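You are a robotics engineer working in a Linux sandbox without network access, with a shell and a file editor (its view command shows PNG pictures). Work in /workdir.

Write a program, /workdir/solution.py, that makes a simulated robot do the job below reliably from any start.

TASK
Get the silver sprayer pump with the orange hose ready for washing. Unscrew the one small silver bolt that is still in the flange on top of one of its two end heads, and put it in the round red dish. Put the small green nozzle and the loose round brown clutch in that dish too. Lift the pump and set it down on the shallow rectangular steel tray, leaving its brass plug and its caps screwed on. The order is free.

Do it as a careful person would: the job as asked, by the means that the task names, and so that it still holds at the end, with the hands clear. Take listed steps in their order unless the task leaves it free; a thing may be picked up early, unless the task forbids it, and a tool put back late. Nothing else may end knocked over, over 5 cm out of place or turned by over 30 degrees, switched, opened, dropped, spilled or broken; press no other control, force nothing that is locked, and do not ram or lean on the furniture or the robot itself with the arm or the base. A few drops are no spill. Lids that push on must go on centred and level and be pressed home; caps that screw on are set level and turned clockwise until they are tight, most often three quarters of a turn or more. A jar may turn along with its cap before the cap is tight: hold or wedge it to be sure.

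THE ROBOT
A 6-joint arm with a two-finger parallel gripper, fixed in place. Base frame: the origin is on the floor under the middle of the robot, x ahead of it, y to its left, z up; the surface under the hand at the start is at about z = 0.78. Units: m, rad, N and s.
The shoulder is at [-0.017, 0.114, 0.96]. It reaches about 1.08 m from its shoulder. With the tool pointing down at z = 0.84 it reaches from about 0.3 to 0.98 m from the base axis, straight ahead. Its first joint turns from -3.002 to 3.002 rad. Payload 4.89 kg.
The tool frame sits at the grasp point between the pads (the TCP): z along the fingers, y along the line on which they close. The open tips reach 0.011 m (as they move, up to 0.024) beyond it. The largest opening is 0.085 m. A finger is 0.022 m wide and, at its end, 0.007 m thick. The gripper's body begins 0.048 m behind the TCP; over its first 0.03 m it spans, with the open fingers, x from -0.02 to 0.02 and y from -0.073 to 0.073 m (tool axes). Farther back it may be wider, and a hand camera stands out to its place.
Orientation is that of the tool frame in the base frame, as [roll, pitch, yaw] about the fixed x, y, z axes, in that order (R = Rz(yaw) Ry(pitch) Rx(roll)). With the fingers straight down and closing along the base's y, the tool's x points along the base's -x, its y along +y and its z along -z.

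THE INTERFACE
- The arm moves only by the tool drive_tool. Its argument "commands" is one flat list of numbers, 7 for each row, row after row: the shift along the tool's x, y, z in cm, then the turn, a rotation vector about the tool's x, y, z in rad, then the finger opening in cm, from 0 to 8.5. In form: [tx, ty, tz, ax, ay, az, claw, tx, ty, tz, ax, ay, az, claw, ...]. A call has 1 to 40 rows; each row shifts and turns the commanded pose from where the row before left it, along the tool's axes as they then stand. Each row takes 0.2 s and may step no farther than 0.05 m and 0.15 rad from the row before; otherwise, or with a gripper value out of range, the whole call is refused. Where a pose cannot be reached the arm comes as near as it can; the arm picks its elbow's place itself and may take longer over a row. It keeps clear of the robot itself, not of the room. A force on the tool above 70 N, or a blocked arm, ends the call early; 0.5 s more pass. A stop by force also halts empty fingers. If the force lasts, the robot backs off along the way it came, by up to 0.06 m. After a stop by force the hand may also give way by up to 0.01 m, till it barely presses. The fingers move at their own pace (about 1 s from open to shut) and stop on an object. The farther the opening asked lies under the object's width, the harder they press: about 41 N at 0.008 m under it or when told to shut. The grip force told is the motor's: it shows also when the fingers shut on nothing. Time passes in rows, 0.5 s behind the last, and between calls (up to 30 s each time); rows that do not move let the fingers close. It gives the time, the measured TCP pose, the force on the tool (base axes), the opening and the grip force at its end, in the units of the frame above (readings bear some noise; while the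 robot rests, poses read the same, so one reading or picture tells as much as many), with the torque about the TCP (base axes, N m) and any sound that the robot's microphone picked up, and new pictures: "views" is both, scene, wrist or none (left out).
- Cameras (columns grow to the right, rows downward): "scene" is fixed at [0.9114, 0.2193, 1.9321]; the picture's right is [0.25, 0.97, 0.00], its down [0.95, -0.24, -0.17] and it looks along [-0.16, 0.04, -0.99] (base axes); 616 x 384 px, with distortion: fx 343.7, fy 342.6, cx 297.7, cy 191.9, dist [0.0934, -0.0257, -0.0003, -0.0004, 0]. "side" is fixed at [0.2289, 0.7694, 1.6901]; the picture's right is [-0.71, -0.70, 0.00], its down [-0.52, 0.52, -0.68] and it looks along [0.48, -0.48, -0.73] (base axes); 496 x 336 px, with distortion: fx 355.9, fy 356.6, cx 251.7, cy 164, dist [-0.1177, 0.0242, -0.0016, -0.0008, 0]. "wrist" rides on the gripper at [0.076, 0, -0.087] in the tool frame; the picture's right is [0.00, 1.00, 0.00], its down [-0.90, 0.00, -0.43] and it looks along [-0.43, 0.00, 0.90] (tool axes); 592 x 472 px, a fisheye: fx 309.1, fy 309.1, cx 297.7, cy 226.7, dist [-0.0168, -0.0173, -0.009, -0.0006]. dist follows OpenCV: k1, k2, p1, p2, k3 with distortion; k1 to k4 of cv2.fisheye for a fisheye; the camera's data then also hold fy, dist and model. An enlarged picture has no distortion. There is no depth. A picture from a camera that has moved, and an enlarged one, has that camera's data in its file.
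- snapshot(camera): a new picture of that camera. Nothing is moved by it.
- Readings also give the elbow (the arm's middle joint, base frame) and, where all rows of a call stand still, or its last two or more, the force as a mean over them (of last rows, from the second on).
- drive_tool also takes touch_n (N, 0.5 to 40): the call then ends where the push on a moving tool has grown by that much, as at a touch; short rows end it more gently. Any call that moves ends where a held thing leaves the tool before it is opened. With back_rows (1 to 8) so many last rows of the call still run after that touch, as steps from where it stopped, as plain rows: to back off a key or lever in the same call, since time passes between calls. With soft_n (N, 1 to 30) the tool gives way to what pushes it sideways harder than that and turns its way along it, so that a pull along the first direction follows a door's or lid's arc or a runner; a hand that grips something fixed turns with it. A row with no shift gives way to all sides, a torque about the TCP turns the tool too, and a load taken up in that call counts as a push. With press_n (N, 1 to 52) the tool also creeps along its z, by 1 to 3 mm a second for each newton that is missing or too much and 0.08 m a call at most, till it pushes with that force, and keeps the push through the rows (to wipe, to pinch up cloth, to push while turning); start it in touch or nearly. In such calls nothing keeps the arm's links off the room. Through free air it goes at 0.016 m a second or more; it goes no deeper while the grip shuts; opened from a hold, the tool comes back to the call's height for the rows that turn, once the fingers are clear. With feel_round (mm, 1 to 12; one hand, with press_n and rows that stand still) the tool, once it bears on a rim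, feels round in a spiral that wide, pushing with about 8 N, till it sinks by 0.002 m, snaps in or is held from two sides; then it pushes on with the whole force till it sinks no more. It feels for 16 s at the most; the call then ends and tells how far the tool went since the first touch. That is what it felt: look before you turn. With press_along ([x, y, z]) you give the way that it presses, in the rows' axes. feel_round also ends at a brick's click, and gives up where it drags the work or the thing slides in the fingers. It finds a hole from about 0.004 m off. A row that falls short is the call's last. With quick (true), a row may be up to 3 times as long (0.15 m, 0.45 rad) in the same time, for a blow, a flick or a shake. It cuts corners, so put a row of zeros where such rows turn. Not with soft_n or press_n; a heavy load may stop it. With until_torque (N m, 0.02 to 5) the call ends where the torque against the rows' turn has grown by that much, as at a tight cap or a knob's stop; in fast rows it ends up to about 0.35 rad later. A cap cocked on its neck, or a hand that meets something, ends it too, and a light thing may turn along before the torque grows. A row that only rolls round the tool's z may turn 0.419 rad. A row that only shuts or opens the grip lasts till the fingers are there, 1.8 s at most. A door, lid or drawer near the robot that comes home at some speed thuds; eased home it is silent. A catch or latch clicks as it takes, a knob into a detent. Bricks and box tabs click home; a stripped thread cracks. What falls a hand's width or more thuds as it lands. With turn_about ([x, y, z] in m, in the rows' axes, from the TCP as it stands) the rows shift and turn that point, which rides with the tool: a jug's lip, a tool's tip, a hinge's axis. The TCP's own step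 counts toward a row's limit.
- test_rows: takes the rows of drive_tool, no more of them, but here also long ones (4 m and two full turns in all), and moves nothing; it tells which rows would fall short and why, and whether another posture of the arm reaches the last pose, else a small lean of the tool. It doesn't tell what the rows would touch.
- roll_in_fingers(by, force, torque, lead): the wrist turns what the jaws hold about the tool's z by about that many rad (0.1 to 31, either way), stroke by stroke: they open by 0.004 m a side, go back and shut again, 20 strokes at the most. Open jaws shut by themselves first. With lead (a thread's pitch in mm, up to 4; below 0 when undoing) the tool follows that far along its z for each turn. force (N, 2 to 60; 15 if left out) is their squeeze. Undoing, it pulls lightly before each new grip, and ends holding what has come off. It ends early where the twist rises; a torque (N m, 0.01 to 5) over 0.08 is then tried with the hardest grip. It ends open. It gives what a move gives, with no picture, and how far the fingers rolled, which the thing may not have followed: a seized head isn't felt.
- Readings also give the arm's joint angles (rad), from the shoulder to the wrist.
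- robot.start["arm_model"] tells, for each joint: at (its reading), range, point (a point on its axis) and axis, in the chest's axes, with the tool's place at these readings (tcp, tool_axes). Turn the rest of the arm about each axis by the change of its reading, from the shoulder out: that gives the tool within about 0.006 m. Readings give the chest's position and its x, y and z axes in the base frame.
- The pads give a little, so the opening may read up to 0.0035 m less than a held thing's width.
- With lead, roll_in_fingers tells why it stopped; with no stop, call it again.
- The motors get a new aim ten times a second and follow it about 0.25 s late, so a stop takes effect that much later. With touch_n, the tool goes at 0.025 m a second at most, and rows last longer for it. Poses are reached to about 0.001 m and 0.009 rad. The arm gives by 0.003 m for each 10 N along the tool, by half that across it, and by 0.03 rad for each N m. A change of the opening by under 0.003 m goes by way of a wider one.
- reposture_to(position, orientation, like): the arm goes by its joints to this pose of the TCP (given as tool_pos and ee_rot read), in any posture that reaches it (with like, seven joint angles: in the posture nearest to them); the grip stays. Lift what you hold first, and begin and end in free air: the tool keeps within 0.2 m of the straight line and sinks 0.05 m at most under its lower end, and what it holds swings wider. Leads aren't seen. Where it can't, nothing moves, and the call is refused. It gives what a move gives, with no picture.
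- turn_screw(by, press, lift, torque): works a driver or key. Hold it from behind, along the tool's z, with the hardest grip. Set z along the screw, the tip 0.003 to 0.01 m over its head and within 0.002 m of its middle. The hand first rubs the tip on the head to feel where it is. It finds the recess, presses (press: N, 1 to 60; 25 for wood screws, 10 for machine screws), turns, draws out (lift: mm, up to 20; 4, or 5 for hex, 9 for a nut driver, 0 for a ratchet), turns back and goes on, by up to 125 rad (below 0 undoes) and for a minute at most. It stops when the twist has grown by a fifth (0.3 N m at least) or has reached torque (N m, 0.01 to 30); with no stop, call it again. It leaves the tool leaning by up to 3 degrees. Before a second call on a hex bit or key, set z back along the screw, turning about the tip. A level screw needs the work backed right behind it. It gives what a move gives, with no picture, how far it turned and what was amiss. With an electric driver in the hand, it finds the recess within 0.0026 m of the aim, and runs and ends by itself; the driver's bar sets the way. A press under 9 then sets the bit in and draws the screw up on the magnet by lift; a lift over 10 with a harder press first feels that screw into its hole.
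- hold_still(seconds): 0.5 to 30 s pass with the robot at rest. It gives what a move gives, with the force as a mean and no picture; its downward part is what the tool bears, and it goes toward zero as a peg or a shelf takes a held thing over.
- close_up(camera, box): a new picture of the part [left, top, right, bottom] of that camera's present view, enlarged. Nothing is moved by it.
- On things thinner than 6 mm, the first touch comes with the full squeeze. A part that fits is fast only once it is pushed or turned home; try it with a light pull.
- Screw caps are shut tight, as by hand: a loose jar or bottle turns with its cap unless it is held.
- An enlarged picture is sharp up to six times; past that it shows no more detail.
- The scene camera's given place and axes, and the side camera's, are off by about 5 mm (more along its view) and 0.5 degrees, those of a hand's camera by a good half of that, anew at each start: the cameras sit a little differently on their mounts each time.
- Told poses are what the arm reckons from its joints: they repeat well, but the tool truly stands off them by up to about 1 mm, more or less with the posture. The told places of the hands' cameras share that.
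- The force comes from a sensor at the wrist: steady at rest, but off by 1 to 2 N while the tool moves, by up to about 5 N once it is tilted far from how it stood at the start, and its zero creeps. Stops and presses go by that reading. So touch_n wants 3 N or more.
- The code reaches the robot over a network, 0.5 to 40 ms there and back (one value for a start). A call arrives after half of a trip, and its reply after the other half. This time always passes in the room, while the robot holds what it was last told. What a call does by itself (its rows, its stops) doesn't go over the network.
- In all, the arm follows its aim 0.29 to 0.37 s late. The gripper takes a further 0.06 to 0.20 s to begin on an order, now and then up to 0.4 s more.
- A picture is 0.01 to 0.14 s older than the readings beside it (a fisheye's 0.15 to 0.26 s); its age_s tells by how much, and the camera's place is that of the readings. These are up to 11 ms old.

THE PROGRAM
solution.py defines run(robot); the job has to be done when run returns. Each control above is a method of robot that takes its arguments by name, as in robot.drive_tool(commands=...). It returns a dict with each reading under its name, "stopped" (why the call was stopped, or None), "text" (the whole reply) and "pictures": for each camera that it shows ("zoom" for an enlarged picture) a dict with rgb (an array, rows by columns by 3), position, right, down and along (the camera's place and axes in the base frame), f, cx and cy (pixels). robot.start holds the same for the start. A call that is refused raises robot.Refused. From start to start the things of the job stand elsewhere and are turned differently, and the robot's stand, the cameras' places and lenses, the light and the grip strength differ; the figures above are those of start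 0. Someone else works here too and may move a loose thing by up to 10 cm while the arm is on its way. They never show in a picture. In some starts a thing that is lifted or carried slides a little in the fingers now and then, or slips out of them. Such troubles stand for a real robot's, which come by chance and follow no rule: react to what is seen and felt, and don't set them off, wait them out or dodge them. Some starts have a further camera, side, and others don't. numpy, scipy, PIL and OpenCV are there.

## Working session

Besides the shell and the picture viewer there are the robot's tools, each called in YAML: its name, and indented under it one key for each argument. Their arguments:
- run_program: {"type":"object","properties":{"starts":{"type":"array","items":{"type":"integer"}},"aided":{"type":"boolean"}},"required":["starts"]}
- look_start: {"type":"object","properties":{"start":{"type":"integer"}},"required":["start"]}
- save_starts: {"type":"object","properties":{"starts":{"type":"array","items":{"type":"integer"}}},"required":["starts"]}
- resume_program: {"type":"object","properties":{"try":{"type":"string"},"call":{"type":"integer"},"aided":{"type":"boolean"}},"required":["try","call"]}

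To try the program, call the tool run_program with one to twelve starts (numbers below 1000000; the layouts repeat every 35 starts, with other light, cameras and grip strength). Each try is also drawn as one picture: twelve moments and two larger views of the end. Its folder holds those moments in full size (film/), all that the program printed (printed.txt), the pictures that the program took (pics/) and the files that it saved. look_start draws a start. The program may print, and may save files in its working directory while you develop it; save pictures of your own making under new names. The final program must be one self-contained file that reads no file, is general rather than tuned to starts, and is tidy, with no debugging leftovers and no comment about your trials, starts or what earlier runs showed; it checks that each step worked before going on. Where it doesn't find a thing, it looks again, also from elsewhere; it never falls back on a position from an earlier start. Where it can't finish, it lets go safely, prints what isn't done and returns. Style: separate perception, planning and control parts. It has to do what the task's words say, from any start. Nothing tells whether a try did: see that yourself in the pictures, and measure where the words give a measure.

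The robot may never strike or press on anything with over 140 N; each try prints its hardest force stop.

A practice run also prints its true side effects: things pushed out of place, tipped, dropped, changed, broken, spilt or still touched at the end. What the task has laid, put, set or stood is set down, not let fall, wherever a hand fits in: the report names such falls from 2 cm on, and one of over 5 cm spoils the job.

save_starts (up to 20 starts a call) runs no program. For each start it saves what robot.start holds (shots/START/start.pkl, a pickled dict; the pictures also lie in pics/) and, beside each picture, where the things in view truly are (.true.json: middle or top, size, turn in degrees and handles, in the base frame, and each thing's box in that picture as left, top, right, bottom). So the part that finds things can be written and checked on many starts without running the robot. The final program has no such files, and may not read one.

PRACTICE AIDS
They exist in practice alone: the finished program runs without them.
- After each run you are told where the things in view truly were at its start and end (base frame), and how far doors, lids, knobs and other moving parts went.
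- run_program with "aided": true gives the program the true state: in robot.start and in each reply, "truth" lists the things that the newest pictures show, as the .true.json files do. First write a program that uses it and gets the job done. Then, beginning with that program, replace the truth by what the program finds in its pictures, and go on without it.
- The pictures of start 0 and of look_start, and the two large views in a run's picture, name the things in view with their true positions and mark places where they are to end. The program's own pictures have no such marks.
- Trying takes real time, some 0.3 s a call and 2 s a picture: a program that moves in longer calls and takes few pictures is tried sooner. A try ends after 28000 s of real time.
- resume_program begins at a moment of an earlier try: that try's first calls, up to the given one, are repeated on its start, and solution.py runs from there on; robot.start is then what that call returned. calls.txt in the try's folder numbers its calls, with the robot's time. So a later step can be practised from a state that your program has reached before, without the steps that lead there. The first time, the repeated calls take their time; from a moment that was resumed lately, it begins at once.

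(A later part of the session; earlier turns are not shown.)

View /workdir/v/b.png

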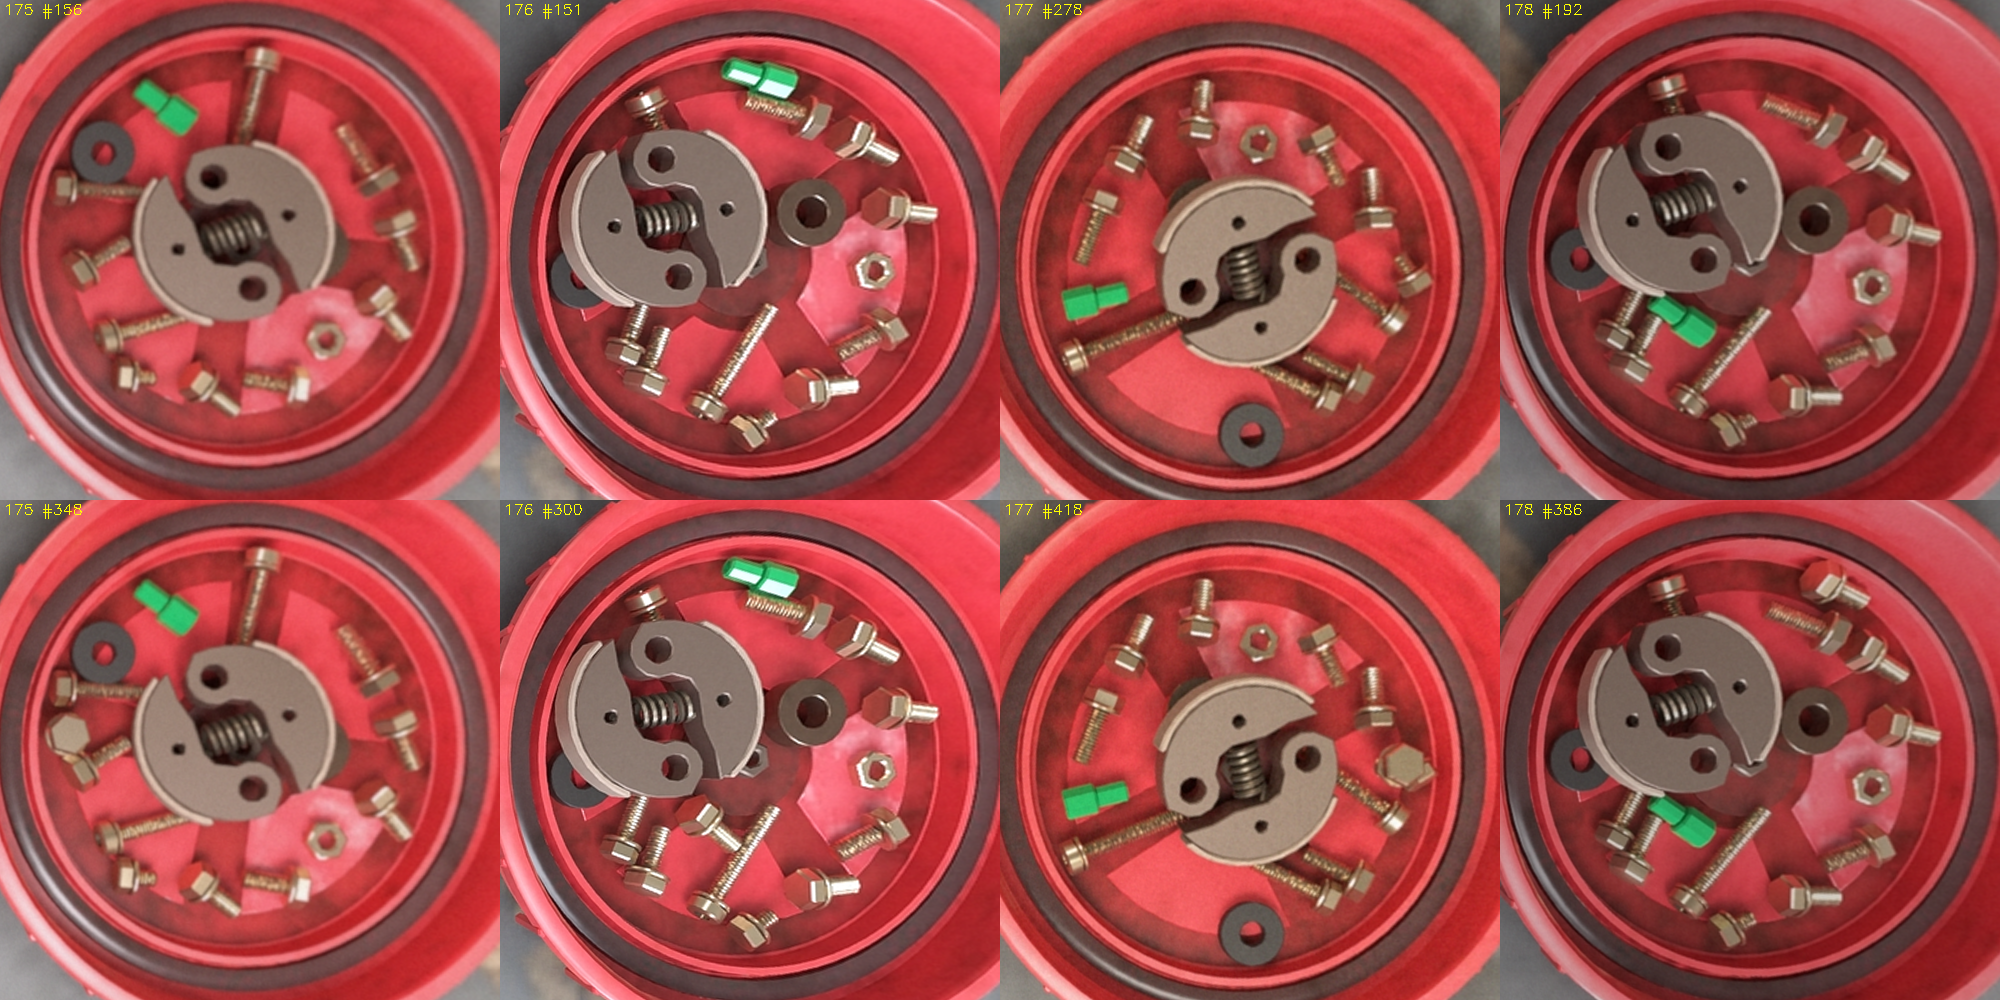

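View /workdir/v/c.png

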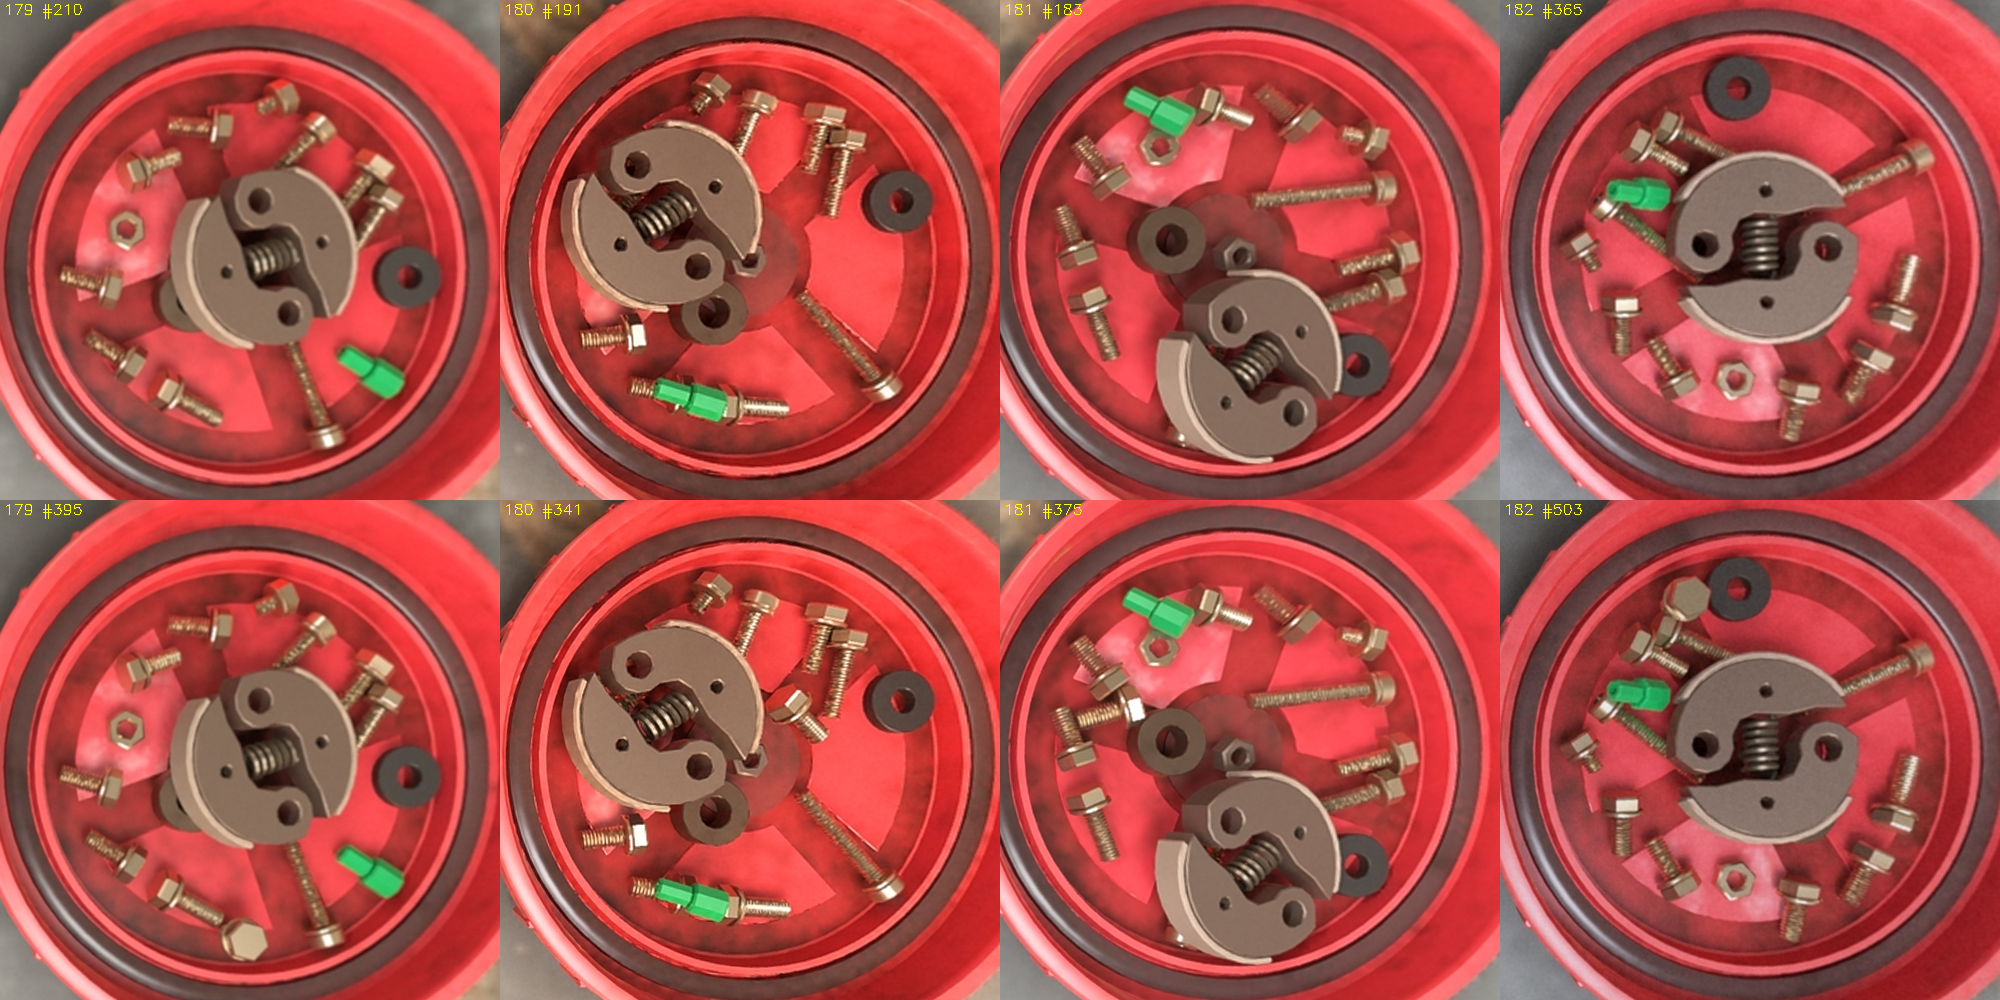

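View /workdir/v/a.png

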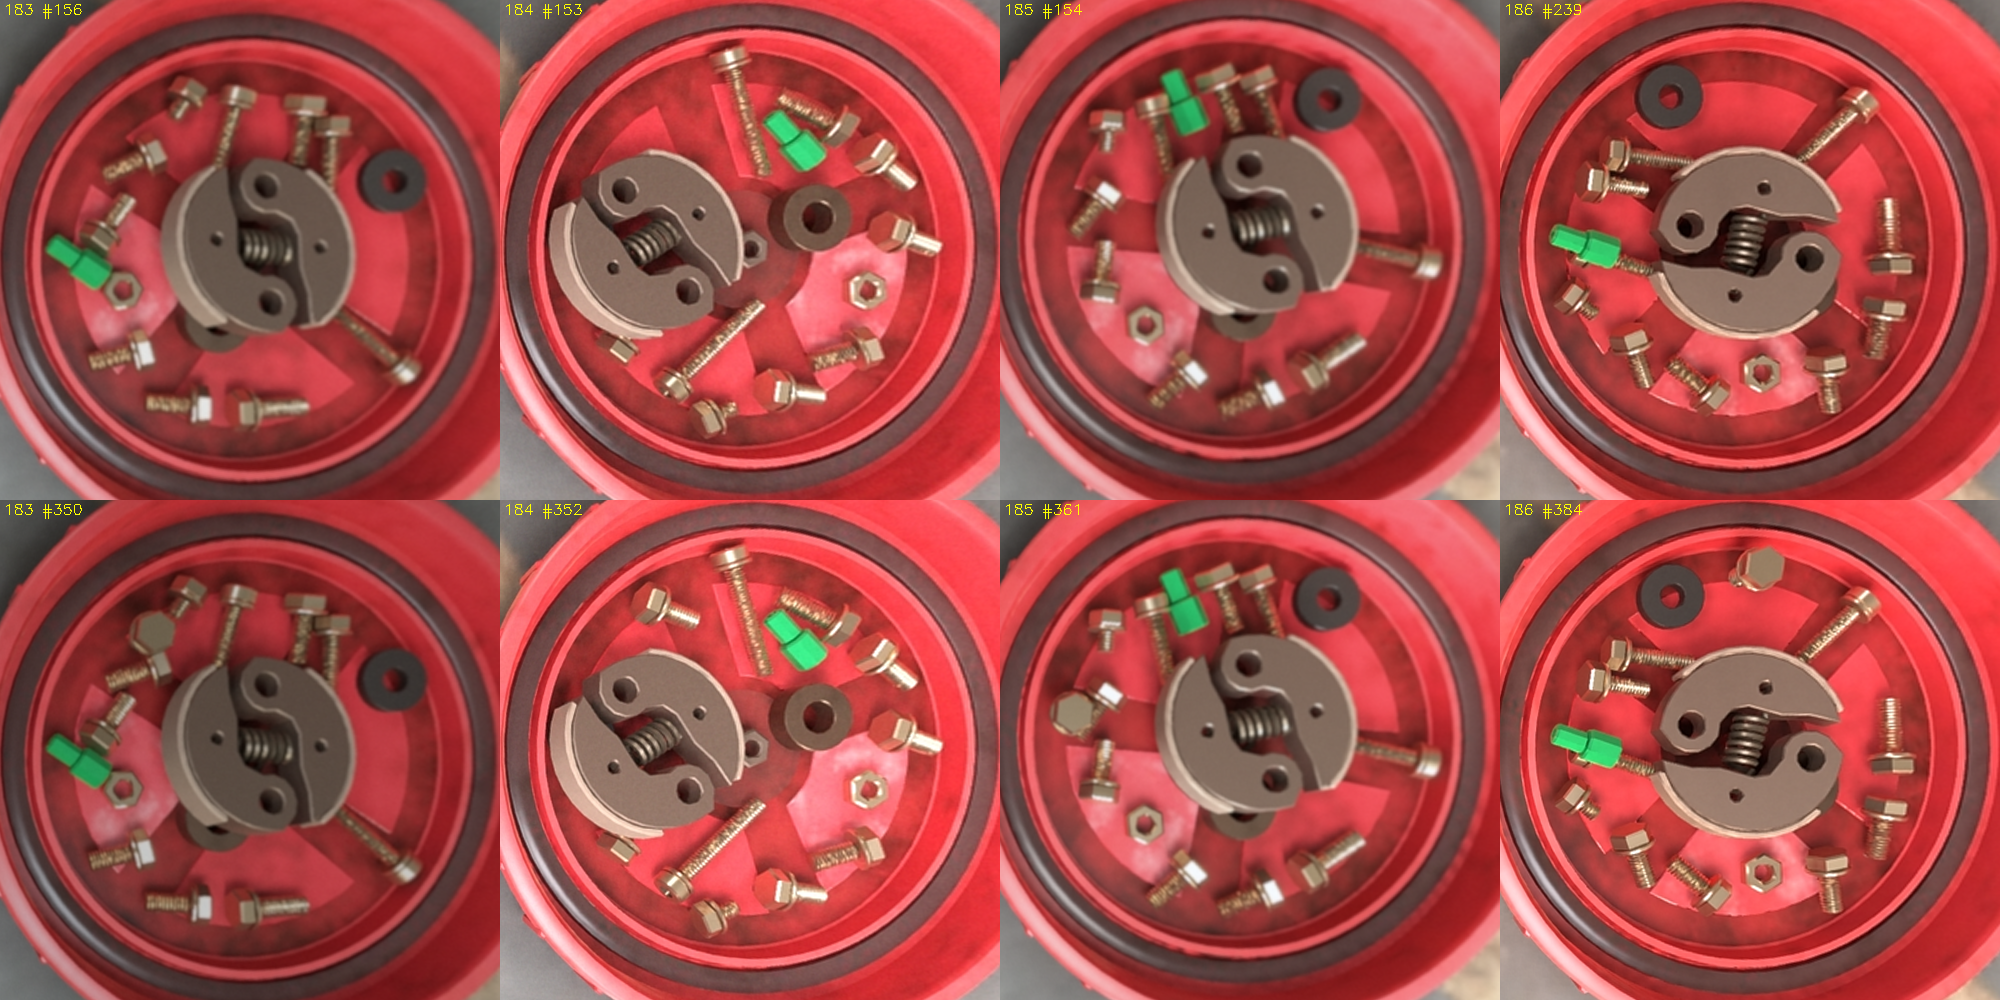

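```bash
cd /workdir && for d in runs/065_start* runs/066_start*; do cmp -s solution.py $d/solution.py || echo "DIFFERS $d"; done; awk 'length>120' solution.py | wc -l; python3 -m pyflakes solution.py 2>&1 | head -3; grep -n -i -E "open\(|pickle|truth|imwrite|trace|debug|todo|start ?[0-9]|np\.load|sleep" solution.py; echo "--- troubles"; cat runs/06[56]_start*/printed.txt | sed 's/.*: the/the/' | sort | uniq -c; echo "with slips: $(grep -l slipped runs/06[56]_start*/printed.txt | wc -l)"; echo "with missed/met: $(grep -l -E 'missed|met something' runs/06[56]_start*/printed.txt | wc -l)"; echo "with any: $(grep -l While runs/06[56]_start*/printed.txt | wc -l)"; echo "not done: $(grep -l 'Not done' runs/06[56]_start*/printed.txt | wc -l)"
```

```text
0
python3.13: No module named pyflakes
--- troubles
     13 the 10 mm spanner has slipped out of the fingers.
      2 the bolt has slipped out of the fingers.
      4 the clutch has slipped out of the fingers.
      1 the fingers have missed the clutch.
      3 the fingers have missed the nozzle.
      1 the fingers met something beside the clutch.
      1 the nozzle has slipped out of the fingers.
      3 the pump has slipped out of the fingers.
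with slips: 10
with missed/met: 5
with any: 13
not done: 0
```

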